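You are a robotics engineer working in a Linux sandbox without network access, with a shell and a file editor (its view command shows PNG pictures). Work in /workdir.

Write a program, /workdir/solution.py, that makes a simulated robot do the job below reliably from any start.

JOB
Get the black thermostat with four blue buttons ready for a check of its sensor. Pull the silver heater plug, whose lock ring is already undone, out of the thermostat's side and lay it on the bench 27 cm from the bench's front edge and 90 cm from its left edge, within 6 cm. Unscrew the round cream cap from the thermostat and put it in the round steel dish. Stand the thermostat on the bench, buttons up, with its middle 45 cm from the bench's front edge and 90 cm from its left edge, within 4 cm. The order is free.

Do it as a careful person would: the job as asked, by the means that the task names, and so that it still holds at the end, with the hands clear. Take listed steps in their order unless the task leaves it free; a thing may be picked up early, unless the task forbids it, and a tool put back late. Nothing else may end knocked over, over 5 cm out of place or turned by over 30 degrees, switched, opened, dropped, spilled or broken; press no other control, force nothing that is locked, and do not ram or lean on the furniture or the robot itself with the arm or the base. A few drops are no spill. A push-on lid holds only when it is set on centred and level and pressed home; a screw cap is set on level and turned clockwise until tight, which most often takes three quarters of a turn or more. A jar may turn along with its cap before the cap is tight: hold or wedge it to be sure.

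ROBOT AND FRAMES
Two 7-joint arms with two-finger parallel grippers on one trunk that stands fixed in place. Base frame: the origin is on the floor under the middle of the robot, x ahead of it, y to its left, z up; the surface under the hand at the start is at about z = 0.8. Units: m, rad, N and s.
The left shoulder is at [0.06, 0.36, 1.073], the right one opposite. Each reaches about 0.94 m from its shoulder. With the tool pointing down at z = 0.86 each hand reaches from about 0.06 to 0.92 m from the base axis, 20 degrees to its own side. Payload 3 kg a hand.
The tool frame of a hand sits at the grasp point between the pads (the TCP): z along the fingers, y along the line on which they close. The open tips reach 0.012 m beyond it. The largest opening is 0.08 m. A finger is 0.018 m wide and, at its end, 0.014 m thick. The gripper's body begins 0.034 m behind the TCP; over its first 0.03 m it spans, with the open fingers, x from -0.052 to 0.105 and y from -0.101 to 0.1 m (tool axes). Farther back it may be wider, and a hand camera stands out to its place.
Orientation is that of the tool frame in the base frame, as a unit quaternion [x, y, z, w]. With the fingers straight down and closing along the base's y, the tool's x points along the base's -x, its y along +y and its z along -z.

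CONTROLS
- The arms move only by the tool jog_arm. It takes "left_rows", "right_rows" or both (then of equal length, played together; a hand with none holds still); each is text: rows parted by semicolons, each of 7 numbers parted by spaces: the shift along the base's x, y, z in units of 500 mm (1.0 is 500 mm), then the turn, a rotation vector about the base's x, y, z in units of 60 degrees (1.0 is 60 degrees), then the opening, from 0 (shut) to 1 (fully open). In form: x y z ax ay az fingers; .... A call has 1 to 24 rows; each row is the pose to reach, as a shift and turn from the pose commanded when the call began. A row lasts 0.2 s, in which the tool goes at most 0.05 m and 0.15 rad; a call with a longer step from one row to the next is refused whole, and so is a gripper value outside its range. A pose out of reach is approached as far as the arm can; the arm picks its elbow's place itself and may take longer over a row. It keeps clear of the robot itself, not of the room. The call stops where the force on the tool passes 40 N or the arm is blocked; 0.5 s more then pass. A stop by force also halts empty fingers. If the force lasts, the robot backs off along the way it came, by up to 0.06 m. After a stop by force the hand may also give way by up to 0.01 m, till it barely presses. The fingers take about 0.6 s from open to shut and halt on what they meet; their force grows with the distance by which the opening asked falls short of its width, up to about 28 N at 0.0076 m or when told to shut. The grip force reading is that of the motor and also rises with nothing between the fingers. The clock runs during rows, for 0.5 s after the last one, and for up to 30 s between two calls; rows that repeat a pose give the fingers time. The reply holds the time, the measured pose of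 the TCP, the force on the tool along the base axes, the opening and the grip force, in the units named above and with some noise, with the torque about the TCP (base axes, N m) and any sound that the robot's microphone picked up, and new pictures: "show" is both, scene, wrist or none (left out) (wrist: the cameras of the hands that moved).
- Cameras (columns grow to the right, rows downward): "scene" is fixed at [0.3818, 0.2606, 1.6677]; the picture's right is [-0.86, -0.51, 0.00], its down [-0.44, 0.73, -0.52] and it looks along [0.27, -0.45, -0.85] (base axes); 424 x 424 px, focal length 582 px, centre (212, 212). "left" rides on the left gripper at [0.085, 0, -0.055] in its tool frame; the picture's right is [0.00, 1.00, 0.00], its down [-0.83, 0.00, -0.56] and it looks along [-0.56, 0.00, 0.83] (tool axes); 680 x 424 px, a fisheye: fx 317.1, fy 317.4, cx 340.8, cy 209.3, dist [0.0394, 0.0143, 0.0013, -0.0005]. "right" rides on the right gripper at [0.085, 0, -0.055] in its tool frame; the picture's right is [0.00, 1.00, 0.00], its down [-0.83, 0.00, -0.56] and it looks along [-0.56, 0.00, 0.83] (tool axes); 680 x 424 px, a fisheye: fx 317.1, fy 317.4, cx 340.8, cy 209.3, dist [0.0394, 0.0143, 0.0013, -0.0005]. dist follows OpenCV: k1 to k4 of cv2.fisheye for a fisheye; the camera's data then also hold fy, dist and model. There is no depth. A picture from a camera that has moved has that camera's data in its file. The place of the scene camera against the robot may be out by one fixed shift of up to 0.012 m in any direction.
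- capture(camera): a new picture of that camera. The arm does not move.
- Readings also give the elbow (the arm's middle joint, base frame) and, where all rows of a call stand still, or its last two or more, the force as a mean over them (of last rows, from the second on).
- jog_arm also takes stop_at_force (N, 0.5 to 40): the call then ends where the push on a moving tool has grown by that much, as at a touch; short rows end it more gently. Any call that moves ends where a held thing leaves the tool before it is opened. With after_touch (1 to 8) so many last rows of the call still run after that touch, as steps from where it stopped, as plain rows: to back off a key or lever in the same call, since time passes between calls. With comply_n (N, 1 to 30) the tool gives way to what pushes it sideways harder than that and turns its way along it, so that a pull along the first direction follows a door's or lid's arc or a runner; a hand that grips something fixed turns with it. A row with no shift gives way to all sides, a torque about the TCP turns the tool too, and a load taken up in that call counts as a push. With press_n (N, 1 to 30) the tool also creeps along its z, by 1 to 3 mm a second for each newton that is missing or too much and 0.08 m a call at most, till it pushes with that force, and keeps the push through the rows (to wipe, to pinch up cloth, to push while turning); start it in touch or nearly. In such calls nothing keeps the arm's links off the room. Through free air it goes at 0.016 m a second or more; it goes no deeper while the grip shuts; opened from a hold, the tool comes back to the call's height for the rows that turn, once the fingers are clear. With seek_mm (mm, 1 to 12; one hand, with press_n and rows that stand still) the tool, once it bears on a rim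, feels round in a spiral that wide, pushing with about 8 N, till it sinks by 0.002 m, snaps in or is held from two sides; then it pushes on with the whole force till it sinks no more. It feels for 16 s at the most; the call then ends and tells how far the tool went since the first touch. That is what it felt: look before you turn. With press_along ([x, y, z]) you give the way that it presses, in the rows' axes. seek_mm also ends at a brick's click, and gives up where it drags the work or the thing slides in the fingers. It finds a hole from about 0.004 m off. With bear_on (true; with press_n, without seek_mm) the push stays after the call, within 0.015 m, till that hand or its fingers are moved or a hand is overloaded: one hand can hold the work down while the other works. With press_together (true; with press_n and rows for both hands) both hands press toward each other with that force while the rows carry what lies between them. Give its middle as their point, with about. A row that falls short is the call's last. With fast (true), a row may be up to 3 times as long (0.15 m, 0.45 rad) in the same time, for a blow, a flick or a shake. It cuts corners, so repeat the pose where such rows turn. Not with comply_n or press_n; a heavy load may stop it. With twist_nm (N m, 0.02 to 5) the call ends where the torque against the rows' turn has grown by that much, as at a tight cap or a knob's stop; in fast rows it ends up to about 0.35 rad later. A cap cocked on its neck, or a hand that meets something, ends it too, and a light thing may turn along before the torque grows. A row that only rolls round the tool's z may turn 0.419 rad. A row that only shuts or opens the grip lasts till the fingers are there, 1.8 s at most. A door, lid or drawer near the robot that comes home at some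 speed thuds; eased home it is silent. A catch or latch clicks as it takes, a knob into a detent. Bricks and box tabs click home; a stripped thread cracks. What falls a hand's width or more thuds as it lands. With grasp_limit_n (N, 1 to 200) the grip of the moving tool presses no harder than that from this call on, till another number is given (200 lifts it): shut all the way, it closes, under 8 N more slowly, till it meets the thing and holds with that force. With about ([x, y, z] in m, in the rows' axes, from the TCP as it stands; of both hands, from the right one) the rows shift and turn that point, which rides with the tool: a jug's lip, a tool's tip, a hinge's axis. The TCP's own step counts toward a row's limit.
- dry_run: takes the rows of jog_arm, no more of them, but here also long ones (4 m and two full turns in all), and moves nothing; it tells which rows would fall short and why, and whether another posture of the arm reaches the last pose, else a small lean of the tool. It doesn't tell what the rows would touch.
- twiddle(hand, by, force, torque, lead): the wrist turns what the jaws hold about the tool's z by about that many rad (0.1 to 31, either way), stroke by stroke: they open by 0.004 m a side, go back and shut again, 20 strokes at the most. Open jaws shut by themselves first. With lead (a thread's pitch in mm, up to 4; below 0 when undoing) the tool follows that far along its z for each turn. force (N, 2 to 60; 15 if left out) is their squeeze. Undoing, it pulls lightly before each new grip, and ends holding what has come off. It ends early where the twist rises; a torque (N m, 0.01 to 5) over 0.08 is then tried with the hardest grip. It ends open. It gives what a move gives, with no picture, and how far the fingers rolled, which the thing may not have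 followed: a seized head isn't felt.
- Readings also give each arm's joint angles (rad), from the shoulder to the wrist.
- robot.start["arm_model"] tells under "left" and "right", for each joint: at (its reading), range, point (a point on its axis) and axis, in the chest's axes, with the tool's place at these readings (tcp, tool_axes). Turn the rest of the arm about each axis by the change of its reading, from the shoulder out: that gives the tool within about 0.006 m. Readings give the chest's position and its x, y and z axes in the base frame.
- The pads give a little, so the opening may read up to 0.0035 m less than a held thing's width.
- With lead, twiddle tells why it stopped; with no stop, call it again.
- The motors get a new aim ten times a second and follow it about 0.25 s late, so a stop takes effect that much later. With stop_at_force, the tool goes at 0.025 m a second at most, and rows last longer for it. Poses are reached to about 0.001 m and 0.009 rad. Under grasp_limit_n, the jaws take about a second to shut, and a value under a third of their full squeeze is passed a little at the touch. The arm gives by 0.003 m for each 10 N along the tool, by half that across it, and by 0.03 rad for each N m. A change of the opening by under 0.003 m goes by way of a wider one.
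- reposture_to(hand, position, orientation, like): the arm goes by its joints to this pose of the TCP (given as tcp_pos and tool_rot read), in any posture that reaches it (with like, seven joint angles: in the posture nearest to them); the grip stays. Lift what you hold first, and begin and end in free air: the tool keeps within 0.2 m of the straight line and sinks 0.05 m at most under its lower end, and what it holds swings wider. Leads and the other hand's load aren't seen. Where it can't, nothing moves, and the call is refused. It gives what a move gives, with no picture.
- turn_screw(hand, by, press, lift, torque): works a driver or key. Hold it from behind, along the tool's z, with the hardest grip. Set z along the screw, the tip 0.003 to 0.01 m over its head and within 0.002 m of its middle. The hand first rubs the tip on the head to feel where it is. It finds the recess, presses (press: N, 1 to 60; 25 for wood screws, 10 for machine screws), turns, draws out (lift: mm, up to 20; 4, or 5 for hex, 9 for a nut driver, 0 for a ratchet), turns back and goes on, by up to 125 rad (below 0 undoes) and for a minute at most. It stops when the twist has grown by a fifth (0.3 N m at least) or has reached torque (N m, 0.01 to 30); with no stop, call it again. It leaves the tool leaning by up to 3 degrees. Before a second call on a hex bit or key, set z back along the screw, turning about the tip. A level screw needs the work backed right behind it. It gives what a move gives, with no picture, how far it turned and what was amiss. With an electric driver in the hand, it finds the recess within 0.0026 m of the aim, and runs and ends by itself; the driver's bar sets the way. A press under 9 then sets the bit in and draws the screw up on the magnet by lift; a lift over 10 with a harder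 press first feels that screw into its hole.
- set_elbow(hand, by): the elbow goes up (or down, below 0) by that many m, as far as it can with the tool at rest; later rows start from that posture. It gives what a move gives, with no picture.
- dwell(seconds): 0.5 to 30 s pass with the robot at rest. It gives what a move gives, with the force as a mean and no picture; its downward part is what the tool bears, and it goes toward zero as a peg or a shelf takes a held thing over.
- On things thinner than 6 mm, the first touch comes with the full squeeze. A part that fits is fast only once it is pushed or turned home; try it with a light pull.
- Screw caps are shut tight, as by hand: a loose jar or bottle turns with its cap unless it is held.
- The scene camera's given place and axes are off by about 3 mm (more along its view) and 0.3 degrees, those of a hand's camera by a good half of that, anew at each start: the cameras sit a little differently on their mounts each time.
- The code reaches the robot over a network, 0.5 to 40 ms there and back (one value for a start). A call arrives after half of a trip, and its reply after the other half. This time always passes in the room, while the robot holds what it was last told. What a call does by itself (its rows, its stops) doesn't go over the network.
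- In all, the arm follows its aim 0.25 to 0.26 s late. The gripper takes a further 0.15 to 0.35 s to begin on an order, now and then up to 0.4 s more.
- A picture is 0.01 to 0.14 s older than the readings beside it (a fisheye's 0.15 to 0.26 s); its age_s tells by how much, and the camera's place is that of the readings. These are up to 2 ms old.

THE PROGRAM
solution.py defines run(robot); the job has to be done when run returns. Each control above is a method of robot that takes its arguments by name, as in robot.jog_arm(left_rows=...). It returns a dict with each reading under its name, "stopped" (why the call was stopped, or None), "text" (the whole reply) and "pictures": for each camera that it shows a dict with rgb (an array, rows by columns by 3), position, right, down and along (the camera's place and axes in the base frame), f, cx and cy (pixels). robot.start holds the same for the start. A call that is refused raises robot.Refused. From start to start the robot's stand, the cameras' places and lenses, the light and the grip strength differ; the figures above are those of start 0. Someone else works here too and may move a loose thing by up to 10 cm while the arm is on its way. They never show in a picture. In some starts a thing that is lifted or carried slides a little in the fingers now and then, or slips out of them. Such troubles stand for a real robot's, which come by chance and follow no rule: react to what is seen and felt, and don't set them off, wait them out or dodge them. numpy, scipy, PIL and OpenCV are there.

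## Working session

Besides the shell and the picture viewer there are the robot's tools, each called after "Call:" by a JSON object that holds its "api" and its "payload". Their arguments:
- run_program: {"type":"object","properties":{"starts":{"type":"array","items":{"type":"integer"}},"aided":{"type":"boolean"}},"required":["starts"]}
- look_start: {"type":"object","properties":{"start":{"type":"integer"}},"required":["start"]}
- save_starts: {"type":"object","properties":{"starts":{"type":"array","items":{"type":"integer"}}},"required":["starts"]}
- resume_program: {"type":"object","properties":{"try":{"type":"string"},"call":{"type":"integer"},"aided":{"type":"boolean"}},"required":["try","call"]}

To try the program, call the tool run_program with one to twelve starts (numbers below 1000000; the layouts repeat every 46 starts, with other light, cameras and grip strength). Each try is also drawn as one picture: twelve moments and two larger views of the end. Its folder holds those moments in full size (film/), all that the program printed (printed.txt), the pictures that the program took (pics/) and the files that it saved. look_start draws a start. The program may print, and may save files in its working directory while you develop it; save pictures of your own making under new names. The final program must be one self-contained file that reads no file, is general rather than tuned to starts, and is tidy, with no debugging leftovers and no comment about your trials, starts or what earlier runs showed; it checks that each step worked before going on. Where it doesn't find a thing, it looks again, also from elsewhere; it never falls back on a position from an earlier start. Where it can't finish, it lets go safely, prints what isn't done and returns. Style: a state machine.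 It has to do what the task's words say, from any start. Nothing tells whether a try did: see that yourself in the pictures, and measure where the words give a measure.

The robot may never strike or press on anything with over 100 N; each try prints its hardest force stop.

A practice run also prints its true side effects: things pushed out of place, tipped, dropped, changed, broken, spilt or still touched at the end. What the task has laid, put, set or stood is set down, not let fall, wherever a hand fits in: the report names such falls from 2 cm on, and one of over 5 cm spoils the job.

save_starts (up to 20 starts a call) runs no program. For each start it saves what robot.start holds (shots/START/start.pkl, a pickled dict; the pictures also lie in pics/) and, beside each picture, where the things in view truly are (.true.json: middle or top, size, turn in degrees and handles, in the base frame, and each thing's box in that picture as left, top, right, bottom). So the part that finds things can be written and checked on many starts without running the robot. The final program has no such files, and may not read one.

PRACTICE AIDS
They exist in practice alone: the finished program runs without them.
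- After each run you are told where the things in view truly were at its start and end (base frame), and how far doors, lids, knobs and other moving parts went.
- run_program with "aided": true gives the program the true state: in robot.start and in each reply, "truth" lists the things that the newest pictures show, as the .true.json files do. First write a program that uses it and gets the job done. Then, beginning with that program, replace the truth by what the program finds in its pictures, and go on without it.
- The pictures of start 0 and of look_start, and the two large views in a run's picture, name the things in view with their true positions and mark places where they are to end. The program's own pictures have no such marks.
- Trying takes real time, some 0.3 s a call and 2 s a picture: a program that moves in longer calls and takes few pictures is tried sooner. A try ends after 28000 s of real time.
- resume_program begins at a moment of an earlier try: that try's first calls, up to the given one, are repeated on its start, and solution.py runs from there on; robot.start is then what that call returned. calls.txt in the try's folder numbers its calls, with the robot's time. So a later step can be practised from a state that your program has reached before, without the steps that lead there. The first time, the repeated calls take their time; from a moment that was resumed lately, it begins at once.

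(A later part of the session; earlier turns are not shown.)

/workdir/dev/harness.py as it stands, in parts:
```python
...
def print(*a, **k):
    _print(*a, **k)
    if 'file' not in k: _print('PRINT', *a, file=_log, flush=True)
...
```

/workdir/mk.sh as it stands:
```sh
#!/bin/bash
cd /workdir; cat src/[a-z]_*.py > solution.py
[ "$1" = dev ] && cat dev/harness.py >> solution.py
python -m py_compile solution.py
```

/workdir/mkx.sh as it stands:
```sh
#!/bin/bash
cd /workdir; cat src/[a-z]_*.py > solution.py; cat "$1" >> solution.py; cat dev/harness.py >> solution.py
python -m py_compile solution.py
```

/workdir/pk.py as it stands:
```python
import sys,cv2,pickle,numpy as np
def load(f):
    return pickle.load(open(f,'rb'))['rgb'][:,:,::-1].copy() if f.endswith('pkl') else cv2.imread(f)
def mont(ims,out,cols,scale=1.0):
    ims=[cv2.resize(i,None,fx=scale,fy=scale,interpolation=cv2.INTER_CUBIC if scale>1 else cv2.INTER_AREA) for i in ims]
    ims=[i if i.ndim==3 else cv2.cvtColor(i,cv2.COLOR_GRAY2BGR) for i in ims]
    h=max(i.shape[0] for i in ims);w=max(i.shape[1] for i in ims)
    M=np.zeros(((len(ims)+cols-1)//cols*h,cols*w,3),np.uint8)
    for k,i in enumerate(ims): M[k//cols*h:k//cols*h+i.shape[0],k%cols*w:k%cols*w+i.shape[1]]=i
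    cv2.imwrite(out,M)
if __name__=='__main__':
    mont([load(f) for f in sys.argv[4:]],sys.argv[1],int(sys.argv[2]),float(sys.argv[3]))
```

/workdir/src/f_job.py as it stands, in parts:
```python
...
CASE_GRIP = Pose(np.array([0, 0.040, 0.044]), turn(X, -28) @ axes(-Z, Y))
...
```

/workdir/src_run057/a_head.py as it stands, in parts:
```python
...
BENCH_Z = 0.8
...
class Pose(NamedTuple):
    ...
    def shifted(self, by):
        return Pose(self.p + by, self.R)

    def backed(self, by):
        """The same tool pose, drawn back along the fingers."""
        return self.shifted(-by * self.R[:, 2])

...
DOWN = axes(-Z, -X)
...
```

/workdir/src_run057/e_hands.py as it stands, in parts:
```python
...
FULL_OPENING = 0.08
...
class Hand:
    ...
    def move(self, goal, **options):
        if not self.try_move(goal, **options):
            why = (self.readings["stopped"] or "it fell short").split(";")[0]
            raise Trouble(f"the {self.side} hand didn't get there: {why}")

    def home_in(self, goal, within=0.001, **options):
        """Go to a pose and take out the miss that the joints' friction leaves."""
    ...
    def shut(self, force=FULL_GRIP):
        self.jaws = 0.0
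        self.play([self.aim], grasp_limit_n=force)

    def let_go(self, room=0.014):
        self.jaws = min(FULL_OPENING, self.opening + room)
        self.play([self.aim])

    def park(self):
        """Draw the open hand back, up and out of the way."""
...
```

Call:
{"api": "resume_program", "payload": {"try": "057_start111", "call": 63, "aided": true}}

```text
start 111: the program ran to its end; ended at 125 s after 12 calls; force stops 0; side effects: thermostat tipped; thermostat is still touched; sensor cap is still touched; picture: runs/066_start111/film.png
truly, at the start (base frame, m): heater plug middle [0.714, -0.013, 0.832], turned 104.0 degrees; sensor housing middle [0.762, 0.051, 0.829], slid to 0.0 (shut 0.0, open 0.0); thermostat middle [0.72, 0.05, 0.828], turned -90.0 degrees; nut middle [0.498, 0.268, 0.818], turned -70.0 degrees; nut middle [0.508, 0.236, 0.818], turned -40.0 degrees; steel parts dish middle [0.49, 0.25, 0.821], turned -90.0 degrees; fan lock ring middle [0.665, -0.225, 0.808], turned to 360.0 degrees (shut 0.0, open 360.0); fan plug middle [0.666, -0.236, 0.807], turned 11.0 degrees; nut middle [0.472, 0.242, 0.818], turned -90.0 degrees; warming plate middle [0.765, 0.41, 0.808], turned -90.0 degrees; heater lead middle [0.695, 0.122, 0.805]; capacitor middle [0.85, 0.265, 0.807], turned -60.0 degrees; terminal block middle [0.87, 0.295, 0.805], turned -78.0 degrees; heater lock ring middle [0.714, -0.002, 0.832], turned to 360.0 degrees (shut 0.0, open 360.0); sensor cap middle [0.775, 0.051, 0.829], turned -90.0 degrees; cross screwdriver middle [0.67, 0.65, 0.815], turned -78.0 degrees
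truly, at the end (base frame, m): heater plug middle [0.574, 0.024, 0.843], turned -67.0 degrees; sensor housing middle [0.648, 0.012, 0.87], slid to 0.0 (shut 0.0, open 0.0); thermostat middle [0.634, 0.042, 0.844], turned -157.0 degrees; work bench top [0.75, 0.05, 0.8], turned -90.0 degrees; sensor cap middle [0.666, -0.033, 0.91], turned 56.0 degrees; supply lead middle [0.702, 0.025, 0.811]; heater lock ring middle [0.584, 0.028, 0.843], turned to 360.0 degrees (shut 0.0, open 360.0); heater lead middle [0.655, 0.15, 0.806]; fan lock ring middle [0.665, -0.225, 0.808], turned to 360.0 degrees (shut 0.0, open 360.0); fan plug middle [0.666, -0.236, 0.807], turned 11.0 degrees; nut middle [0.508, 0.236, 0.818], turned -40.0 degrees; steel parts dish middle [0.49, 0.25, 0.821], turned -90.0 degrees; nut middle [0.472, 0.242, 0.818], turned -90.0 degrees; nut middle [0.498, 0.268, 0.818], turned -70.0 degrees; capacitor middle [0.85, 0.265, 0.807], turned -60.0 degrees; room thermometer middle [0.921, -0.121, 0.829], turned -102.0 degrees
truly, parts that move: sensor housing slides from 0 (shut) to 0 (open) mm: 0 at the start, 0 to 0 on the way, 0 at the end; fan lock ring turns from 0 (shut) to 360 (open) degrees: 360 at the start, 360 to 360 on the way, 360 at the end; heater lock ring turns from 0 (shut) to 360 (open) degrees: 360 at the start, 360 to 360 on the way, 360 at the end; output socket slides from 0 (shut) to 0 (open) mm: 0 at the start, 0 to 0 on the way, 0 at the end
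start case [0.635, 0.043, 0.844] -158.0 38 cap [0.652, 0.001, 0.879] R [0.652  0.0025 0.879 ] Fz -1.5 [0.44 0.19 2.4 ] 0.0461 L [-0.5   0.94  9.28] 0.0691 None
False
drawn case [0.635, 0.043, 0.844] -158.0 38 cap [0.652, 0.003, 0.88] R [ 0.6542 -0.0012  0.8832] Fz -10.5 [-1.6 -8.9  7.3] 0.0448 L [-0.15 -0.51  8.99] 0.0691 None
stroke case [0.634, 0.042, 0.844] -157.0 38 cap [0.651, 0.001, 0.879] R [0.6512 0.0014 0.8794] Fz -1.0 [ 0.88 -0.82  0.24] 0.0462 L [-0.78 -0.55  9.46] 0.0691 None
True
drawn case [0.634, 0.042, 0.844] -157.0 38 cap [0.659, -0.018, 0.896] R [ 0.6588 -0.0174  0.8958] Fz 0.2 [-0.04  0.1  -0.15] 0.046 L [-0.19 -1.28  9.15] 0.0691 None
True
away case [0.634, 0.042, 0.844] -157.0 38 cap [0.666, -0.033, 0.91] R [ 0.6659 -0.0325  0.9097] Fz 0.4 [ 0.2  0.5 -0.2] 0.046 L [-0.19 -1.28  9.15] 0.0691 None
end case [0.634, 0.042, 0.844] -157.0 38 cap [0.666, -0.033, 0.91] R [ 0.6659 -0.0325  0.9097] Fz 0.4 [ 0.2  0.5 -0.2] 0.046 L [-0.19 -1.28  9.15] 0.0691 None
```

```bash
cd /workdir && for f in dev/x[1-7].py; do echo "=== $f"; head -c 900 $f; echo; done; ls runs | sed 's/_start/ /' | awk '{a[$1]=a[$1]" "$2} END{for(k in a) print k, a[k]}' | sort | tail -32
```

```text
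=== dev/x1.py

def run(robot):
    job = Job(robot); right = job.right
    case = tipped(WORK_EDGE, WORK_TILT); axis = case.R[:, 0]
    seat = right.aim
    def cap(): return np.array(robot.truth['sensor cap']['centre'])
    def rep(tag): print(tag, 'o', right.opening, 'gf', right.read('grasp_force'), 'Fax %.1f' % (right.force @ seat.R[:, 2]), 'cap in tool', 1000 * right.pose.inverse().point(cap()), robot.truth['sensor cap']['tilt'])
    right.jaws = 0.0
    right.play([right.aim], grasp_limit_n=8)
    rep('grip')
    seat = Pose(seat.p, turn(axis, 65) @ seat.R)
    right.move(seat, sweep=0.3, settle=3)
    rep('roll')
    for d in (0.003, 0.005, 0.007):
        right.move(seat.backed(d), settle=3); rep(f'pull {d}')
    if right.force @ seat.R[:, 2] > 2:
        print('rock', job.rock_off(seat)); rep('rocked')
    right.move(seat.backed(0.05), stride=0.02, settle=2); rep('out')
    right.move(Pose(np.
=== dev/x2.py

def run(robot):
    job = Job(robot); right = job.right
    def cap(): return np.array(robot.truth['sensor cap']['centre'])
    def st(): return f"o {right.opening} in tool {np.round(1000 * right.pose.inverse().point(cap()), 1)} {robot.truth['sensor cap']['tilt']} {robot.truth['sensor cap']['yaw']}"
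    R = turn(Z, 40) @ DOWN
    def free():
        right.jaws = 0.0; right.play([right.aim], grasp_limit_n=10)
        right.move(Pose(np.array([0.50, -0.12, 0.83]), R @ turn(Y, 35)), settle=1)
        right.move(Pose(np.array([0.50, -0.12, 0.8155]), R @ turn(Y, 35)), stride=0.004, settle=2)
        right.grip(0.75)
        right.move(right.aim.shifted(0.02 * Z), settle=1)
        print('   freed', cap()[2] < 0.815)
    free()
    for force in (8, 14, 20, 200):
      for a in (0, 4, 8, 12):
        if cap()[2] > 0.815: return
        z = 0.8135
        c = cap(); R = turn(Z, 40 + a) @ DOWN
 
=== dev/x3.py

def run(robot):
    job = Job(robot); left = job.left
    def rep(tag):
        t = robot.truth['thermostat']; c = left.pose @ CASE_GRIP.inverse()
        print(tag, robot.t, 'o', left.opening, left.read('grasp_force'), 'F', left.force, 'M', left.read('moment'), 'err', np.round(1000 * (c.inverse().point(t['centre']) - [0, 0, 0.028]), 0), 'dyaw %.0f' % wrapped(t['yaw'] + 90 - c.yaw), t['tilt'], 'z %.4f' % c.p[2])
    rep('start')
    case = left.aim @ CASE_GRIP.inverse()
    case = on_bench(case.p, case.yaw, HOVER)
    left.move(case @ CASE_GRIP, settle=2); rep('up')
    for k, c in enumerate(between(case, tipped(WORK_EDGE, 0), 0.01, 0.125)):
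        left.move(c @ CASE_GRIP, settle=2); rep(k)
    for tilt in (10, 20, 38):
        left.move(tipped(WORK_EDGE, tilt) @ CASE_GRIP, settle=2); rep(f't{tilt}')

=== dev/x4.py
OFF = np.array([0, -0.0046, 0])
def run(robot):
    job = Job(robot); right, left = job.right, job.left
    left.bear_down(12); print(robot.last['text'][:200], left.force, left.pose.p)
    case = left.pose @ CASE_GRIP.inverse()
    axis, middle = case.R[:, 0], case.point(CAP_MIDDLE)
    def on_axis(out, roll):
        return Pose(middle + axis * out, case.R @ turn(X, roll) @ axes(-X, -Y))
    def rep(tag):
        t = robot.truth; r = robot.last
        loc = lambda n: np.round(1000 * case.inverse().point(t[n]['centre']))
        print(tag, 'o', right.opening, 'F', np.round(case.R.T @ right.force, 1), 'M', np.round(case.R.T @ r['right_moment'], 2)[0], 'tcp', np.round(1000 * case.inverse().point(right.pose.p), 1), 'cap', loc('sensor cap'), 'plug', loc('heater plug'), 'LF', r['left_force'][2])
    right.move(on_axis(0.145, 60))
    a, b = (find_cap_on_neck(right.look_from(on_axis(0.065, ro
=== dev/x5.py

def run(robot):
    job = Job(robot); right, left = job.right, job.left
    def err(h): 
        return np.round(1000 * (h.pose.p - h.aim.p), 1), np.round(1000 * Rotation.from_matrix(h.pose.R @ h.aim.R.T).as_rotvec())
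    case = tipped(on_bench(WORK_PLACE, WORK_YAW), WORK_TILT).shifted(0.1 * Z)
    axis, middle = case.R[:, 0], case.point(CAP_MIDDLE)
    def on_axis(out, roll):
        return Pose(middle + axis * out, case.R @ turn(X, roll) @ axes(-X, -Y))
    def show(tag): print(tag, robot.t, *err(right))
    def hold():
        right.readings.update(robot.dwell(seconds=1.5)); show('   dwell')
    right.move(PARKS['right'], settle=3); show('park'); hold()
    print(robot.last['text'])
    print([k for k in robot.last])
    right.move(on_axis(0.145, 0)); show('far')
    right.move(on_axis(0.065, -5), settle=3); show('near'); hold()
    right.move(on_axis(0.065, 60), settle=3, sweep=0.3)
=== dev/x6.py

def run(robot):
    job = Job(robot); right = job.right
    job.left.park(); right.park(); job.scene()
    p = np.array(robot.truth['fan plug']['centre'])
    rng = np.random.default_rng(int(robot.start['pictures']['scene']['rgb'].sum()) % 1000)
    for swing, lean in ((0, 25), (50, 30), (-50, 30)):
        pose = view_of(on_bench(p[:2] + rng.uniform(-0.05, 0.05, 2)).p, right.bearing(p) + swing, lean, 0.21)
        if right.reaches(pose): right.look_from(pose)
    for h in (101, 200):
        right.look_from(Pose(on_bench(p, 0, LOWEST_GRIP).p, leaning(h, 0)).backed(0.07), jaws=0.04)

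=== dev/x7.py

def run(robot):
    job = Job(robot); h = job.left
    def rep(tag):
        t = robot.truth['thermostat']; held = h.pose @ CASE_GRIP.inverse()
        print(tag, 'o', h.opening, 'F', np.round(h.force, 1), 'dz', round(1000 * (h.pose.p - h.aim.p)[2], 1), 'case in grip', np.round(1000 * held.inverse().point(t['centre']) - [0, 0, 28]), t['tilt'], round(np.degrees(np.arcsin(held.R[2, 0]))))
    play = h.play
    def chunks(poses):
        for k in range(0, len(poses), 2):
            play(poses[k:k + 2]); rep(k)
        return True
    h.play = chunks
    job.dish = np.array([0.48, 0.3, 0.8]); job.case_width = h.opening
    job.carry_case((on_bench(WORK_PLACE, WORK_YAW), WORK_TILT))

035  0
036  1 2 3 4
037  5 6 7 8
038  10 11 12 13 14 15 16 9
039  12 13 17 18 19 20 21 22 23 9
040  9
041  9
042  12
043  9
044  12
045  23
046  23 24 25 26 27 28 29 9
047  28
048  28 30 31 32 33 34 35 36
049  36
050  100 101 102 103 104 105 106 107 108 109
051  101 102
052  101
053  101
054  102
055  102
056  107 37 38 39 40 41
057  110 111 112 113 114 115 116 117 118 119
058  117
059  117
060  117
061  117
062  117
063  117
064  111
065  102 111 117 30
066  111
```

```bash
cd /workdir && cat > dev/x11.py <<'EOF'
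import os, re
VARIANTS = [('case', (0.1, 0)), ('case', (-0.1, 0)), ('case', (0, 0.1)), ('case', (0, -0.1)),
            ('dish early', (0.07, -0.07)), ('dish late', (0, -0.1)), ('dish late', (0, 0.1)), ('dish early', (0, -0.1)),
            ('dish late', (0.1, 0)), ('dish late', (-0.06, -0.08)), ('case', (-0.07, 0.07)), ('case', (0.07, -0.07))]
def _variant():
    f = '/workdir/variant_queue'
    m = re.search(r'start(\d+)', os.getcwd())
    return int(m.group(1)) if m else None
_Job = Job
class Job(_Job):
    for _k, _v in list(_Job.__dict__.items()):
        if callable(_v) and not _k.startswith('__'): locals()[_k] = _v
    def shove_dish(self):
        left = self.left
        d = np.array([*self.by, 0.0]); dish = np.array(self.robot.truth['steel parts dish']['centre']); dish[2] = BENCH_Z
        side = np.array([0, 1.0, 0])
        grip = Pose(dish + 0.071 * side + 0.038 * Z, DOWN)
        left.move(grip.backed(0.1), jaws=0.03); left.home_in(grip, within=0.002, stop_at_force=8); left.shut(20)
        left.move(grip.shifted(d), stride=0.008); left.let_go(0.025); left.park()
        print('SHOVED dish', self.robot.truth['steel parts dish']['centre'])
    def survey(self):
        nxt = _Job.survey(self)
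        if self.what == 'dish early': self.what = None; self.shove_dish()
        return nxt
    def put_cap(self):
        if self.what == 'dish late': self.what = None; self.shove_dish()
        return _Job.put_cap(self)
    def measure_case(self):
        _Job.measure_case(self)
        if self.what == 'case':
            self.what = None
            left, grip = self.left, self.case @ CASE_GRIP
            left.move(grip.shifted(0.075 * Z)); left.home_in(grip.backed(0.03), within=0.002); left.home_in(grip, stop_at_force=6); left.shut()
            left.move(grip.shifted([*self.by, 0]), stride=0.008, settle=2, press_n=1, press_along=[0, 0, -1]); left.aim = left.pose
            left.let_go(); left.move(left.aim.backed(0.12), jaws=FULL_OPENING)
            print('SHOVED case', self.robot.truth['thermostat']['centre'])
def run(robot):
    n = _variant()
    print('cwd', os.getcwd())
    job = Job(robot); job.what, job.by = VARIANTS[n % len(VARIANTS)]
    print('VARIANT', job.what, job.by)
    job.run()
EOF
./mkx.sh dev/x11.py; grep -h "Error\|File" runs/*/printed.txt | head -3
```

```text
  File "solution.py", line 351, in move
  File "solution.py", line 351, in move
  File "solution.py", line 562, in put_cap
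```

Call:
{"api": "run_program", "payload": {"starts": [0], "aided": true}}

```text
start 0: the program ran to its end; ended at 285 s after 186 calls; force stops 0; side effects: none; picture: runs/067_start0/film.png
truly, at the start (base frame, m): heater plug middle [0.664, -0.013, 0.832], turned 104.0 degrees; sensor housing middle [0.712, 0.051, 0.829], slid to 0.0 (shut 0.0, open 0.0); thermostat middle [0.67, 0.05, 0.828], turned -90.0 degrees; nut middle [0.448, 0.268, 0.818], turned -70.0 degrees; nut middle [0.458, 0.236, 0.818], turned -40.0 degrees; steel parts dish middle [0.44, 0.25, 0.821], turned -90.0 degrees; nut middle [0.422, 0.242, 0.818], turned -90.0 degrees; fan lock ring middle [0.615, -0.225, 0.808], turned to 360.0 degrees (shut 0.0, open 360.0); fan plug middle [0.616, -0.236, 0.807], turned 11.0 degrees; aa battery middle [0.987, -0.186, 1.092], turned 0.0 degrees; heater lock ring middle [0.664, -0.002, 0.832], turned to 360.0 degrees (shut 0.0, open 360.0); nut middle [0.976, -0.187, 1.016], turned -7.0 degrees; aa battery middle [0.995, -0.206, 1.092], turned 0.0 degrees; heater lead middle [0.645, 0.122, 0.805]; unit button middle [0.865, -0.12, 0.858], slid to -0.0 (shut 0.0, open 0.002); washer middle [0.976, -0.284, 1.013], turned -7.0 degrees
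truly, at the end (base frame, m): heater plug middle [0.587, 0.004, 0.807], turned 167.0 degrees; sensor housing middle [0.799, 0.013, 0.829], slid to 0.0 (shut 0.0, open 0.0); thermostat middle [0.761, -0.003, 0.828], turned -70.0 degrees; work bench top [0.7, 0.05, 0.8], turned -90.0 degrees; cross screwdriver middle [0.62, 0.65, 0.815], turned -78.0 degrees; fan plug middle [0.616, -0.236, 0.807], turned 11.0 degrees; fan lock ring middle [0.615, -0.225, 0.808], turned to 360.0 degrees (shut 0.0, open 360.0); sensor cap middle [0.407, 0.28, 0.822], turned -71.0 degrees; fan lead middle [0.732, -0.432, 0.802]; nut middle [0.445, 0.272, 0.818], turned -67.0 degrees; pencil middle [0.68, -0.562, 0.804], turned -4.0 degrees; warming plate middle [0.715, 0.41, 0.808], turned -90.0 degrees; steel parts dish middle [0.434, 0.255, 0.821], turned -87.0 degrees
truly, parts that move: sensor housing slides from 0 (shut) to 0 (open) mm: 0 at the start, 0 to 0 on the way, 0 at the end; fan lock ring turns from 0 (shut) to 360 (open) degrees: 360 at the start, 360 to 360 on the way, 360 at the end; heater lock ring turns from 0 (shut) to 360 (open) degrees: 360 at the start, 360 to 360 on the way, 360 at the end; unit button slides from 0 (shut) to 2 (open) mm: -0 at the start, -0 to -0 on the way, -0 at the end; power button slides from 0 (shut) to 1 (open) mm: -0 at the start, -0 to -0 on the way, -0 at the end; down arrow button slides from 0 (shut) to 1 (open) mm: -0 at the start, -0 to -0 on the way, -0 at the end; settings button slides from 0 (shut) to 1 (open) mm: -0 at the start, -0 to -0 on the way, -0 at the end; up arrow button slides from 0 (shut) to 1 (open) mm: -0 at the start, -0 to -0 on the way, -0 at the end
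cwd /workdir/runs/067_start0
VARIANT case (0.1, 0)
SHOVED case [0.77, 0.05, 0.828]
grip_case: the thermostat isn't where it was measured
put_cap: the cap clings to a finger
Done: the cap is in the dish; the plug and the thermostat are at their places.
```

Call:
{"api": "run_program", "payload": {"starts": [1,2,3,4,5,6,7], "aided": true}}

```text
start 1: the program ran to its end; ended at 249 s after 158 calls; force stops 0; side effects: none; picture: runs/068_start1/film.png
truly, at the start (base frame, m): heater plug middle [0.714, -0.063, 0.832], turned 104.0 degrees; sensor housing middle [0.762, 0.001, 0.829], slid to 0.0 (shut 0.0, open 0.0); thermostat middle [0.72, 0.0, 0.828], turned -90.0 degrees; nut middle [0.498, 0.218, 0.818], turned -70.0 degrees; nut middle [0.472, 0.192, 0.818], turned -90.0 degrees; nut middle [0.508, 0.186, 0.818], turned -40.0 degrees; steel parts dish middle [0.49, 0.2, 0.821], turned -90.0 degrees; fan lock ring middle [0.665, -0.275, 0.808], turned to 360.0 degrees (shut 0.0, open 360.0); fan plug middle [0.666, -0.286, 0.807], turned 11.0 degrees; heater lock ring middle [0.714, -0.052, 0.832], turned to 360.0 degrees (shut 0.0, open 360.0); heater lead middle [0.695, 0.072, 0.805]; supply lead middle [0.779, -0.059, 0.807]; sensor cap middle [0.775, 0.001, 0.829], turned -90.0 degrees; fan lead middle [0.782, -0.482, 0.802]; unit button middle [0.915, -0.17, 0.858], slid to -0.0 (shut 0.0, open 0.002); warming plate middle [0.765, 0.36, 0.808], turned -90.0 degrees
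truly, at the end (base frame, m): heater plug middle [0.635, -0.048, 0.807], turned 174.0 degrees; sensor housing middle [0.847, -0.04, 0.829], slid to 0.0 (shut 0.0, open 0.0); thermostat middle [0.808, -0.055, 0.828], turned -70.0 degrees; work bench top [0.75, 0.0, 0.8], turned -90.0 degrees; cross screwdriver middle [0.67, 0.6, 0.815], turned -78.0 degrees; fan plug middle [0.666, -0.286, 0.807], turned 11.0 degrees; fan lock ring middle [0.665, -0.275, 0.808], turned to 360.0 degrees (shut 0.0, open 360.0)
truly, parts that move: sensor housing slides from 0 (shut) to 0 (open) mm: 0 at the start, 0 to 0 on the way, 0 at the end; fan lock ring turns from 0 (shut) to 360 (open) degrees: 360 at the start, 360 to 360 on the way, 360 at the end; heater lock ring turns from 0 (shut) to 360 (open) degrees: 360 at the start, 359.9 to 360 on the way, 359.9 at the end; unit button slides from 0 (shut) to 2 (open) mm: -0 at the start, -0 to -0 on the way, -0 at the end; down arrow button slides from 0 (shut) to 1 (open) mm: -0 at the start, -0 to -0 on the way, -0 at the end; power button slides from 0 (shut) to 1 (open) mm: -0 at the start, -0 to -0 on the way, -0 at the end; up arrow button slides from 0 (shut) to 1 (open) mm: -0 at the start, -0 to -0 on the way, -0 at the end; settings button slides from 0 (shut) to 1 (open) mm: -0 at the start, -0 to -0 on the way, -0 at the end
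cwd /workdir/runs/068_start1
VARIANT case (-0.1, 0)
SHOVED case [0.621, 0.003, 0.828]
grip_case: the thermostat isn't where it was measured
Done: the cap is in the dish; the plug and the thermostat are at their places.

start 2: the program ran to its end; ended at 257 s after 168 calls; force stops 0; side effects: none; picture: runs/068_start2/film.png
truly, at the start (base frame, m): heater plug middle [0.714, 0.037, 0.832], turned 104.0 degrees; sensor housing middle [0.762, 0.101, 0.829], slid to 0.0 (shut 0.0, open 0.0); thermostat middle [0.72, 0.1, 0.828], turned -90.0 degrees; nut middle [0.498, 0.318, 0.818], turned -70.0 degrees; nut middle [0.508, 0.286, 0.818], turned -40.0 degrees; steel parts dish middle [0.49, 0.3, 0.821], turned -90.0 degrees; nut middle [0.472, 0.292, 0.818], turned -90.0 degrees; fan lock ring middle [0.665, -0.175, 0.808], turned to 360.0 degrees (shut 0.0, open 360.0); fan plug middle [0.666, -0.186, 0.807], turned 11.0 degrees; heater lead middle [0.695, 0.172, 0.805]; heater lock ring middle [0.714, 0.048, 0.832], turned to 360.0 degrees (shut 0.0, open 360.0); unit button middle [0.915, -0.07, 0.858], slid to -0.0 (shut 0.0, open 0.002); warming plate middle [0.765, 0.46, 0.808], turned -90.0 degrees; fan rotor middle [0.914, -0.299, 0.856], turned to -0.0 degrees (shut 0.0, open 360.0); nut middle [1.026, -0.137, 1.016], turned -7.0 degrees; washer middle [1.026, -0.234, 1.013], turned -7.0 degrees
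truly, at the end (base frame, m): heater plug middle [0.625, 0.077, 0.808], turned -142.0 degrees; sensor housing middle [0.847, 0.06, 0.829], slid to 0.0 (shut 0.0, open 0.0); thermostat middle [0.809, 0.045, 0.828], turned -70.0 degrees; work bench top [0.75, 0.1, 0.8], turned -90.0 degrees; sensor cap middle [0.458, 0.325, 0.822], turned -64.0 degrees; cross screwdriver middle [0.67, 0.7, 0.815], turned -78.0 degrees; nut middle [0.495, 0.32, 0.818], turned -66.0 degrees; fan plug middle [0.666, -0.186, 0.807], turned 11.0 degrees; steel parts dish middle [0.487, 0.303, 0.821], turned -84.0 degrees; fan lock ring middle [0.665, -0.175, 0.808], turned to 360.0 degrees (shut 0.0, open 360.0); nut middle [0.47, 0.293, 0.818], turned -84.0 degrees; nut middle [0.506, 0.291, 0.818], turned -34.0 degrees; pencil middle [0.73, -0.512, 0.804], turned -4.0 degrees
truly, parts that move: sensor housing slides from 0 (shut) to 0 (open) mm: 0 at the start, 0 to 0 on the way, 0 at the end; fan lock ring turns from 0 (shut) to 360 (open) degrees: 360 at the start, 360 to 360 on the way, 360 at the end; heater lock ring turns from 0 (shut) to 360 (open) degrees: 360 at the start, 360 to 360 on the way, 360 at the end; unit button slides from 0 (shut) to 2 (open) mm: -0 at the start, -0 to -0 on the way, -0 at the end; fan rotor turns from 0 (shut) to 360 (open) degrees: -0 at the start, -0 to -0 on the way, -0 at the end; down arrow button slides from 0 (shut) to 1 (open) mm: -0 at the start, -0 to -0 on the way, -0 at the end; power button slides from 0 (shut) to 1 (open) mm: -0 at the start, -0 to -0 on the way, -0 at the end; up arrow button slides from 0 (shut) to 1 (open) mm: -0 at the start, -0 to -0 on the way, -0 at the end
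cwd /workdir/runs/068_start2
VARIANT case (0, 0.1)
SHOVED case [0.72, 0.199, 0.828]
grip_case: the thermostat isn't where it was measured
Done: the cap is in the dish; the plug and the thermostat are at their places.

start 3: the program ran to its end; ended at 259 s after 171 calls; force stops 0; side effects: none; picture: runs/068_start3/film.png
truly, at the start (base frame, m): heater plug middle [0.764, -0.013, 0.832], turned 104.0 degrees; sensor housing middle [0.812, 0.051, 0.829], slid to 0.0 (shut 0.0, open 0.0); thermostat middle [0.77, 0.05, 0.828], turned -90.0 degrees; fan lock ring middle [0.715, -0.225, 0.808], turned to 360.0 degrees (shut 0.0, open 360.0); nut middle [0.522, 0.242, 0.818], turned -90.0 degrees; nut middle [0.548, 0.268, 0.818], turned -70.0 degrees; fan plug middle [0.716, -0.236, 0.807], turned 11.0 degrees; steel parts dish middle [0.54, 0.25, 0.821], turned -90.0 degrees; nut middle [0.558, 0.236, 0.818], turned -40.0 degrees; heater lock ring middle [0.764, -0.002, 0.832], turned to 360.0 degrees (shut 0.0, open 360.0); supply lead middle [0.829, -0.009, 0.807]; fan lead middle [0.832, -0.432, 0.802]; unit button middle [0.965, -0.12, 0.858], slid to -0.0 (shut 0.0, open 0.002); heater lead middle [0.745, 0.122, 0.805]; fan rotor middle [0.964, -0.349, 0.856], turned to -0.0 degrees (shut 0.0, open 360.0); sensor cap middle [0.825, 0.051, 0.829], turned -90.0 degrees
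truly, at the end (base frame, m): heater plug middle [0.688, 0.006, 0.808], turned -176.0 degrees; sensor housing middle [0.901, 0.01, 0.829], slid to 0.0 (shut 0.0, open 0.0); thermostat middle [0.862, -0.005, 0.828], turned -70.0 degrees; work bench top [0.8, 0.05, 0.8], turned -90.0 degrees; cross screwdriver middle [0.72, 0.65, 0.815], turned -78.0 degrees; fan plug middle [0.716, -0.236, 0.807], turned 11.0 degrees; sensor cap middle [0.509, 0.278, 0.822], turned -63.0 degrees; fan lock ring middle [0.715, -0.225, 0.808], turned to 360.0 degrees (shut 0.0, open 360.0); nut middle [0.544, 0.271, 0.818], turned -66.0 degrees
truly, parts that move: sensor housing slides from 0 (shut) to 0 (open) mm: 0 at the start, 0 to 0 on the way, 0 at the end; fan lock ring turns from 0 (shut) to 360 (open) degrees: 360 at the start, 360 to 360 on the way, 360 at the end; heater lock ring turns from 0 (shut) to 360 (open) degrees: 360 at the start, 360 to 360 on the way, 360 at the end; unit button slides from 0 (shut) to 2 (open) mm: -0 at the start, -0 to -0 on the way, -0 at the end; fan rotor turns from 0 (shut) to 360 (open) degrees: -0 at the start, -0 to -0 on the way, -0 at the end; power button slides from 0 (shut) to 1 (open) mm: -0 at the start, -0 to -0 on the way, -0 at the end; down arrow button slides from 0 (shut) to 1 (open) mm: -0 at the start, -0 to -0 on the way, -0 at the end; settings button slides from 0 (shut) to 1 (open) mm: -0 at the start, -0 to -0 on the way, -0 at the end
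cwd /workdir/runs/068_start3
VARIANT case (0, -0.1)
SHOVED case [0.772, -0.045, 0.828]
grip_case: the thermostat isn't where it was measured
Done: the cap is in the dish; the plug and the thermostat are at their places.

start 4: the program ran to its end; ended at 237 s after 148 calls; force stops 0; side effects: dish was pushed out of place; picture: runs/068_start4/film.png
truly, at the start (base frame, m): heater plug middle [0.714, -0.013, 0.832], turned 104.0 degrees; sensor housing middle [0.762, 0.051, 0.829], slid to 0.0 (shut 0.0, open 0.0); thermostat middle [0.72, 0.05, 0.828], turned -90.0 degrees; fan lock ring middle [0.665, -0.225, 0.808], turned to 360.0 degrees (shut 0.0, open 360.0); fan plug middle [0.666, -0.236, 0.807], turned 11.0 degrees; nut middle [0.508, 0.236, 0.818], turned -40.0 degrees; nut middle [0.498, 0.268, 0.818], turned -70.0 degrees; nut middle [0.472, 0.242, 0.818], turned -90.0 degrees; steel parts dish middle [0.49, 0.25, 0.821], turned -90.0 degrees; heater lock ring middle [0.714, -0.002, 0.832], turned to 360.0 degrees (shut 0.0, open 360.0); heater lead middle [0.695, 0.122, 0.805]; sensor cap middle [0.775, 0.051, 0.829], turned -90.0 degrees; supply lead middle [0.779, -0.009, 0.807]; warming plate middle [0.765, 0.41, 0.808], turned -90.0 degrees; fan lead middle [0.782, -0.432, 0.802]; capacitor middle [0.85, 0.265, 0.807], turned -60.0 degrees
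truly, at the end (base frame, m): heater plug middle [0.634, 0.012, 0.808], turned -177.0 degrees; sensor housing middle [0.847, 0.011, 0.829], slid to 0.0 (shut 0.0, open 0.0); thermostat middle [0.808, -0.004, 0.828], turned -70.0 degrees; work bench top [0.75, 0.05, 0.8], turned -90.0 degrees; cross screwdriver middle [0.67, 0.65, 0.815], turned -78.0 degrees; fan plug middle [0.666, -0.236, 0.807], turned 11.0 degrees; fan lock ring middle [0.665, -0.225, 0.808], turned to 360.0 degrees (shut 0.0, open 360.0)
truly, parts that move: sensor housing slides from 0 (shut) to 0 (open) mm: 0 at the start, 0 to 0 on the way, 0 at the end; fan lock ring turns from 0 (shut) to 360 (open) degrees: 360 at the start, 360 to 360 on the way, 360 at the end; heater lock ring turns from 0 (shut) to 360 (open) degrees: 360 at the start, 360 to 360 on the way, 360 at the end; unit button slides from 0 (shut) to 2 (open) mm: -0 at the start, -0 to -0 on the way, -0 at the end; down arrow button slides from 0 (shut) to 1 (open) mm: -0 at the start, -0 to -0 on the way, -0 at the end; power button slides from 0 (shut) to 1 (open) mm: -0 at the start, -0 to -0 on the way, -0 at the end; up arrow button slides from 0 (shut) to 1 (open) mm: -0 at the start, -0 to -0 on the way, -0 at the end; settings button slides from 0 (shut) to 1 (open) mm: -0 at the start, -0 to -0 on the way, -0 at the end
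cwd /workdir/runs/068_start4
VARIANT dish early (0.07, -0.07)
SHOVED dish [0.558, 0.182, 0.821]
Done: the cap is in the dish; the plug and the thermostat are at their places.

start 5: the program ran to its end; ended at 247 s after 155 calls; force stops 0; side effects: dish was pushed out of place; picture: runs/068_start5/film.png
truly, at the start (base frame, m): heater plug middle [0.664, -0.013, 0.832], turned 104.0 degrees; sensor housing middle [0.712, 0.051, 0.829], slid to 0.0 (shut 0.0, open 0.0); thermostat middle [0.67, 0.05, 0.828], turned -90.0 degrees; nut middle [0.458, 0.236, 0.818], turned -40.0 degrees; nut middle [0.448, 0.268, 0.818], turned -70.0 degrees; steel parts dish middle [0.44, 0.25, 0.821], turned -90.0 degrees; nut middle [0.422, 0.242, 0.818], turned -90.0 degrees; heater lead middle [0.645, 0.122, 0.805]; fan lock ring middle [0.615, -0.225, 0.808], turned to 360.0 degrees (shut 0.0, open 360.0); fan plug middle [0.616, -0.236, 0.807], turned 11.0 degrees; warming plate middle [0.715, 0.41, 0.808], turned -90.0 degrees; sensor cap middle [0.725, 0.051, 0.829], turned -90.0 degrees; heater lock ring middle [0.664, -0.002, 0.832], turned to 360.0 degrees (shut 0.0, open 360.0); capacitor middle [0.8, 0.265, 0.807], turned -60.0 degrees; terminal block middle [0.82, 0.295, 0.805], turned -78.0 degrees; supply lead middle [0.729, -0.009, 0.807]
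truly, at the end (base frame, m): heater plug middle [0.593, 0.008, 0.807], turned 175.0 degrees; sensor housing middle [0.801, 0.012, 0.829], slid to 0.0 (shut 0.0, open 0.0); thermostat middle [0.762, -0.003, 0.828], turned -70.0 degrees; work bench top [0.7, 0.05, 0.8], turned -90.0 degrees; cross screwdriver middle [0.62, 0.65, 0.815], turned -78.0 degrees; fan plug middle [0.616, -0.236, 0.807], turned 11.0 degrees; fan lock ring middle [0.615, -0.225, 0.808], turned to 360.0 degrees (shut 0.0, open 360.0); fan lead middle [0.732, -0.432, 0.802]; pencil middle [0.68, -0.562, 0.804], turned -4.0 degrees; warming plate middle [0.715, 0.41, 0.808], turned -90.0 degrees
truly, parts that move: sensor housing slides from 0 (shut) to 0 (open) mm: 0 at the start, 0 to 0 on the way, 0 at the end; fan lock ring turns from 0 (shut) to 360 (open) degrees: 360 at the start, 360 to 360 on the way, 360 at the end; heater lock ring turns from 0 (shut) to 360 (open) degrees: 360 at the start, 358.6 to 360 on the way, 358.6 at the end; unit button slides from 0 (shut) to 2 (open) mm: -0 at the start, -0 to -0 on the way, -0 at the end; socket switch turns from -12 (shut) to 12 (open) degrees: 12 at the start, 12 to 12 on the way, 12 at the end; power button slides from 0 (shut) to 1 (open) mm: -0 at the start, -0 to -0 on the way, -0 at the end; down arrow button slides from 0 (shut) to 1 (open) mm: -0 at the start, -0 to -0 on the way, -0 at the end; settings button slides from 0 (shut) to 1 (open) mm: -0 at the start, -0 to -0 on the way, -0 at the end
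cwd /workdir/runs/068_start5
VARIANT dish late (0, -0.1)
SHOVED dish [0.441, 0.152, 0.821]
Done: the cap is in the dish; the plug and the thermostat are at their places.

start 6: the program ran to its end; ended at 248 s after 161 calls; force stops 0; side effects: dish was pushed out of place; picture: runs/068_start6/film.png
truly, at the start (base frame, m): heater plug middle [0.714, -0.063, 0.832], turned 104.0 degrees; sensor housing middle [0.762, 0.001, 0.829], slid to 0.0 (shut 0.0, open 0.0); thermostat middle [0.72, 0.0, 0.828], turned -90.0 degrees; nut middle [0.508, 0.186, 0.818], turned -40.0 degrees; nut middle [0.472, 0.192, 0.818], turned -90.0 degrees; nut middle [0.498, 0.218, 0.818], turned -70.0 degrees; steel parts dish middle [0.49, 0.2, 0.821], turned -90.0 degrees; fan lock ring middle [0.665, -0.275, 0.808], turned to 360.0 degrees (shut 0.0, open 360.0); fan plug middle [0.666, -0.286, 0.807], turned 11.0 degrees; heater lead middle [0.695, 0.072, 0.805]; heater lock ring middle [0.714, -0.052, 0.832], turned to 360.0 degrees (shut 0.0, open 360.0); sensor cap middle [0.775, 0.001, 0.829], turned -90.0 degrees; supply lead middle [0.779, -0.059, 0.807]; unit button middle [0.915, -0.17, 0.858], slid to -0.0 (shut 0.0, open 0.002); fan lead middle [0.782, -0.482, 0.802]; warming plate middle [0.765, 0.36, 0.808], turned -90.0 degrees
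truly, at the end (base frame, m): heater plug middle [0.636, -0.044, 0.807], turned 164.0 degrees; sensor housing middle [0.847, -0.035, 0.829], slid to 0.0 (shut 0.0, open 0.0); thermostat middle [0.808, -0.05, 0.828], turned -70.0 degrees; work bench top [0.75, 0.0, 0.8], turned -90.0 degrees; cross screwdriver middle [0.67, 0.6, 0.815], turned -78.0 degrees; sensor cap middle [0.461, 0.335, 0.822], turned -72.0 degrees; fan plug middle [0.666, -0.286, 0.807], turned 11.0 degrees; fan lock ring middle [0.665, -0.275, 0.808], turned to 360.0 degrees (shut 0.0, open 360.0); nut middle [0.496, 0.322, 0.818], turned -78.0 degrees; nut middle [0.467, 0.299, 0.818], turned -97.0 degrees; steel parts dish middle [0.486, 0.306, 0.821], turned -98.0 degrees; nut middle [0.501, 0.289, 0.818], turned -48.0 degrees
truly, parts that move: sensor housing slides from 0 (shut) to 0 (open) mm: 0 at the start, 0 to 0 on the way, 0 at the end; fan lock ring turns from 0 (shut) to 360 (open) degrees: 360 at the start, 360 to 360 on the way, 360 at the end; heater lock ring turns from 0 (shut) to 360 (open) degrees: 360 at the start, 360 to 360 on the way, 360 at the end; unit button slides from 0 (shut) to 2 (open) mm: -0 at the start, -0 to -0 on the way, -0 at the end; down arrow button slides from 0 (shut) to 1 (open) mm: -0 at the start, -0 to -0 on the way, -0 at the end; power button slides from 0 (shut) to 1 (open) mm: -0 at the start, -0 to -0 on the way, -0 at the end; up arrow button slides from 0 (shut) to 1 (open) mm: -0 at the start, -0 to -0 on the way, -0 at the end; settings button slides from 0 (shut) to 1 (open) mm: -0 at the start, -0 to -0 on the way, -0 at the end
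cwd /workdir/runs/068_start6
VARIANT dish late (0, 0.1)
SHOVED dish [0.49, 0.302, 0.821]
Done: the cap is in the dish; the plug and the thermostat are at their places.

start 7: the program ran to its end; ended at 239 s after 151 calls; force stops 0; side effects: dish was pushed out of place; picture: runs/068_start7/film.png
truly, at the start (base frame, m): heater plug middle [0.714, 0.037, 0.832], turned 104.0 degrees; sensor housing middle [0.762, 0.101, 0.829], slid to 0.0 (shut 0.0, open 0.0); thermostat middle [0.72, 0.1, 0.828], turned -90.0 degrees; nut middle [0.508, 0.286, 0.818], turned -40.0 degrees; nut middle [0.472, 0.292, 0.818], turned -90.0 degrees; nut middle [0.498, 0.318, 0.818], turned -70.0 degrees; fan lock ring middle [0.665, -0.175, 0.808], turned to 360.0 degrees (shut 0.0, open 360.0); steel parts dish middle [0.49, 0.3, 0.821], turned -90.0 degrees; fan plug middle [0.666, -0.186, 0.807], turned 11.0 degrees; heater lead middle [0.695, 0.172, 0.805]; heater lock ring middle [0.714, 0.048, 0.832], turned to 360.0 degrees (shut 0.0, open 360.0); sensor cap middle [0.775, 0.101, 0.829], turned -90.0 degrees; fan lead middle [0.782, -0.382, 0.802]; supply lead middle [0.779, 0.041, 0.807]; warming plate middle [0.765, 0.46, 0.808], turned -90.0 degrees; capacitor middle [0.85, 0.315, 0.807], turned -60.0 degrees
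truly, at the end (base frame, m): heater plug middle [0.637, 0.062, 0.808], turned -169.0 degrees; sensor housing middle [0.847, 0.06, 0.829], slid to 0.0 (shut 0.0, open 0.0); thermostat middle [0.808, 0.045, 0.828], turned -71.0 degrees; work bench top [0.75, 0.1, 0.8], turned -90.0 degrees; cross screwdriver middle [0.67, 0.7, 0.815], turned -78.0 degrees; fan plug middle [0.666, -0.186, 0.807], turned 11.0 degrees; fan lock ring middle [0.665, -0.175, 0.808], turned to 360.0 degrees (shut 0.0, open 360.0)
truly, parts that move: sensor housing slides from 0 (shut) to 0 (open) mm: 0 at the start, 0 to 0 on the way, 0 at the end; fan lock ring turns from 0 (shut) to 360 (open) degrees: 360 at the start, 360 to 360 on the way, 360 at the end; heater lock ring turns from 0 (shut) to 360 (open) degrees: 360 at the start, 360 to 360 on the way, 360 at the end; unit button slides from 0 (shut) to 2 (open) mm: -0 at the start, -0 to -0 on the way, -0 at the end; down arrow button slides from 0 (shut) to 1 (open) mm: -0 at the start, -0 to -0 on the way, -0 at the end; power button slides from 0 (shut) to 1 (open) mm: -0 at the start, -0 to -0 on the way, -0 at the end; up arrow button slides from 0 (shut) to 1 (open) mm: -0 at the start, -0 to -0 on the way, -0 at the end; settings button slides from 0 (shut) to 1 (open) mm: -0 at the start, -0 to -0 on the way, -0 at the end
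cwd /workdir/runs/068_start7
VARIANT dish early (0, -0.1)
SHOVED dish [0.49, 0.202, 0.821]
Done: the cap is in the dish; the plug and the thermostat are at their places.
```

```bash
cd /workdir; for s in 1 2 3 4 5 6 7; do echo == $s; grep -h "STOP\|SOUND\|OUT" runs/068_start$s/log.txt | grep -v "changed by as much\|heard: pop" | cut -c1-140; grep -h "TRUE.*dish" runs/068_start$s/log.txt | tail -1;  grep -h "^END" runs/068_start$s/log.txt; done; python pk.py v/a.png 4 0.9 $(for s in 1 4 5 7; do ls runs/068_start$s/pics/*_scene.png | tail -1; done)
```

```text
== 1
      TRUE 0.0 steel parts dish [0.49, 0.2, 0.821] -90.0 0
END ('mostat', [0.808, -0.055, 0.828], 0) ('r plug', [0.635, -0.048, 0.807], 92) ('or cap', [0.463, 0.228, 0.822], 0)
== 2
   OUT 122 check_cap right hand out of reach, approached as far as the arm can: row 3 (row 3: the arm is stretched; short by 0.021 m and 0.0
      TRUE 179.5 steel parts dish [0.487, 0.303, 0.821] -84.0 0
END ('mostat', [0.809, 0.045, 0.828], 0) ('r plug', [0.625, 0.077, 0.808], 92) ('or cap', [0.458, 0.325, 0.822], 0)
== 3
      TRUE 0.0 steel parts dish [0.54, 0.25, 0.821] -90.0 0
END ('mostat', [0.862, -0.005, 0.828], 0) ('r plug', [0.688, 0.006, 0.808], 92) ('or cap', [0.509, 0.278, 0.822], 0)
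== 4
      TRUE 162.5 steel parts dish [0.558, 0.187, 0.821] -96.0 0
END ('mostat', [0.808, -0.004, 0.828], 0) ('r plug', [0.634, 0.012, 0.808], 92) ('or cap', [0.536, 0.218, 0.822], 0)
== 5
      TRUE 143.7 steel parts dish [0.44, 0.152, 0.821] -90.0 0
END ('mostat', [0.762, -0.003, 0.828], 0) ('r plug', [0.593, 0.008, 0.807], 92) ('or cap', [0.409, 0.178, 0.822], 0)
== 6
   OUT 115 check_cap right hand out of reach, approached as far as the arm can: row 2 (row 2: the arm is stretched; short by 0.008 m and 0.0
      TRUE 168.7 steel parts dish [0.486, 0.306, 0.821] -98.0 0
END ('mostat', [0.808, -0.05, 0.828], 0) ('r plug', [0.636, -0.044, 0.807], 92) ('or cap', [0.461, 0.335, 0.822], 0)
== 7
      TRUE 22.7 steel parts dish [0.49, 0.202, 0.821] -90.0 0
END ('mostat', [0.808, 0.045, 0.828], 0) ('r plug', [0.637, 0.062, 0.808], 92) ('or cap', [0.464, 0.227, 0.822], 0)
```

View /workdir/v/a.png

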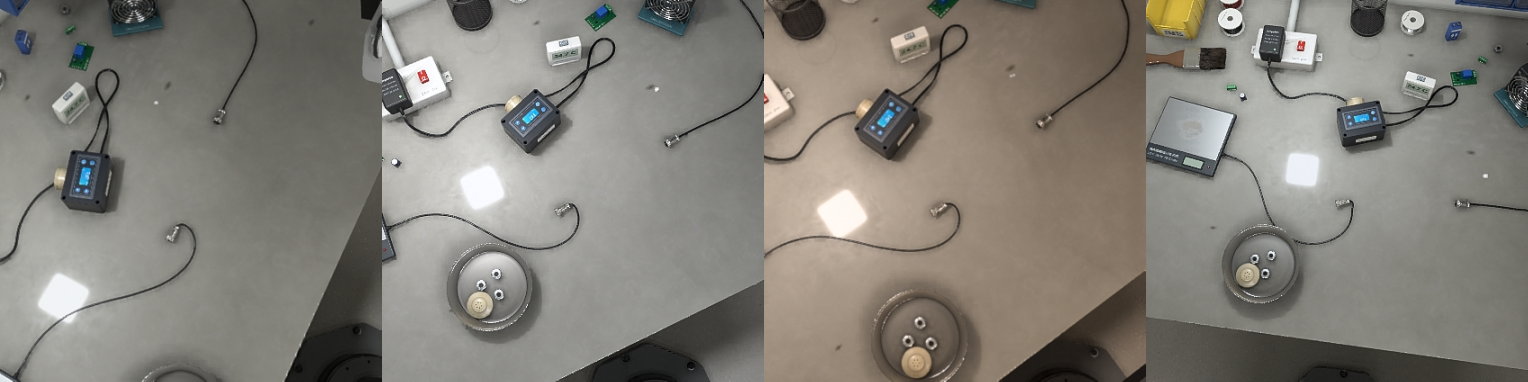

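```bash
cd /workdir && ./mk.sh && cp solution.py keep_final.py && (python -m pyflakes solution.py 2>/dev/null; true) && grep -n "truth\|open(\|pickle\|imwrite\|imread\|log.txt\|rock_off" solution.py; awk 'length>110' solution.py | wc -l; wc -l solution.py; sed -n '/def carry_case/,/def check_case/p' solution.py
```

```text
0
1110 solution.py
    def carry_case(self, *stops):
        """Bring the held case through places and tilts, its lowest edge just over the bench."""
        self.left.ease_off()
        stages = [self.held_case()]
        for case, tilt in stops:
            start, start_tilt = stages[-1]
            stages += [(way, start_tilt) for way in between(start, case, 0.015, 0.1)]
            parts = np.linspace(start_tilt, tilt, int(abs(tilt - start_tilt) / 6) + 2)
            stages += [(case, part) for part in parts[1:]]
        poses = [tipped(case.shifted(HOVER * Z), tilt) @ CASE_GRIP for case, tilt in stages]
        self.check_carry(all(self.left.play(poses[k:k + 24]) for k in range(0, len(poses), 24)))

    def slide_case(self, distances, yaw):
        """Slide the level case to a place on the bench, in light touch with it all the way."""
        left = self.left
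        grip = on_bench(self.place(distances), self.bench.yaw + yaw) @ CASE_GRIP
        arrived = left.try_move(grip.shifted((left.aim.p[2] - grip.p[2]) * Z), stride=0.008,
                                sweep=0.05, settle=2, press_n=1, press_along=[0, 0, -1])
        left.aim = left.pose
        self.check_carry(arrived)

    def check_carry(self, arrived):
        self.case = self.held_case()[0]
        if not arrived or not self.left.holds(CASE_WIDTHS):
            raise Trouble("the thermostat didn't come along")

    def level_case(self):
        """Turn a tipped case square, which swings its lead out from under it, and set it level."""
        case, tilt = self.held_case()
        if tilt > 3:
            self.carry_case((case, WORK_TILT / 2), (on_bench(case.p, self.bench.yaw), 0))

    def check_hold(self):
        if abs(self.left.opening - self.case_width) > 0.0008:
            raise Trouble("the thermostat has turned in the fingers")

    def set_case_down(self):
        self.level_case()
        self.left.lower(CASE_GRIP.p[2] - 0.002, 5)
        self.left.let_go()

    def bring_case(self):
        self.level_case()
        self.slide_case(PULL_PLACE, 0)
        self.clear(self.left)
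        return self.decide

    def stand_case(self):
        self.slide_case(CASE_PLACE, FINAL_YAW)
        self.clear(self.left)
        self.case_stands = True
        return self.decide

    def check_case(self):
```

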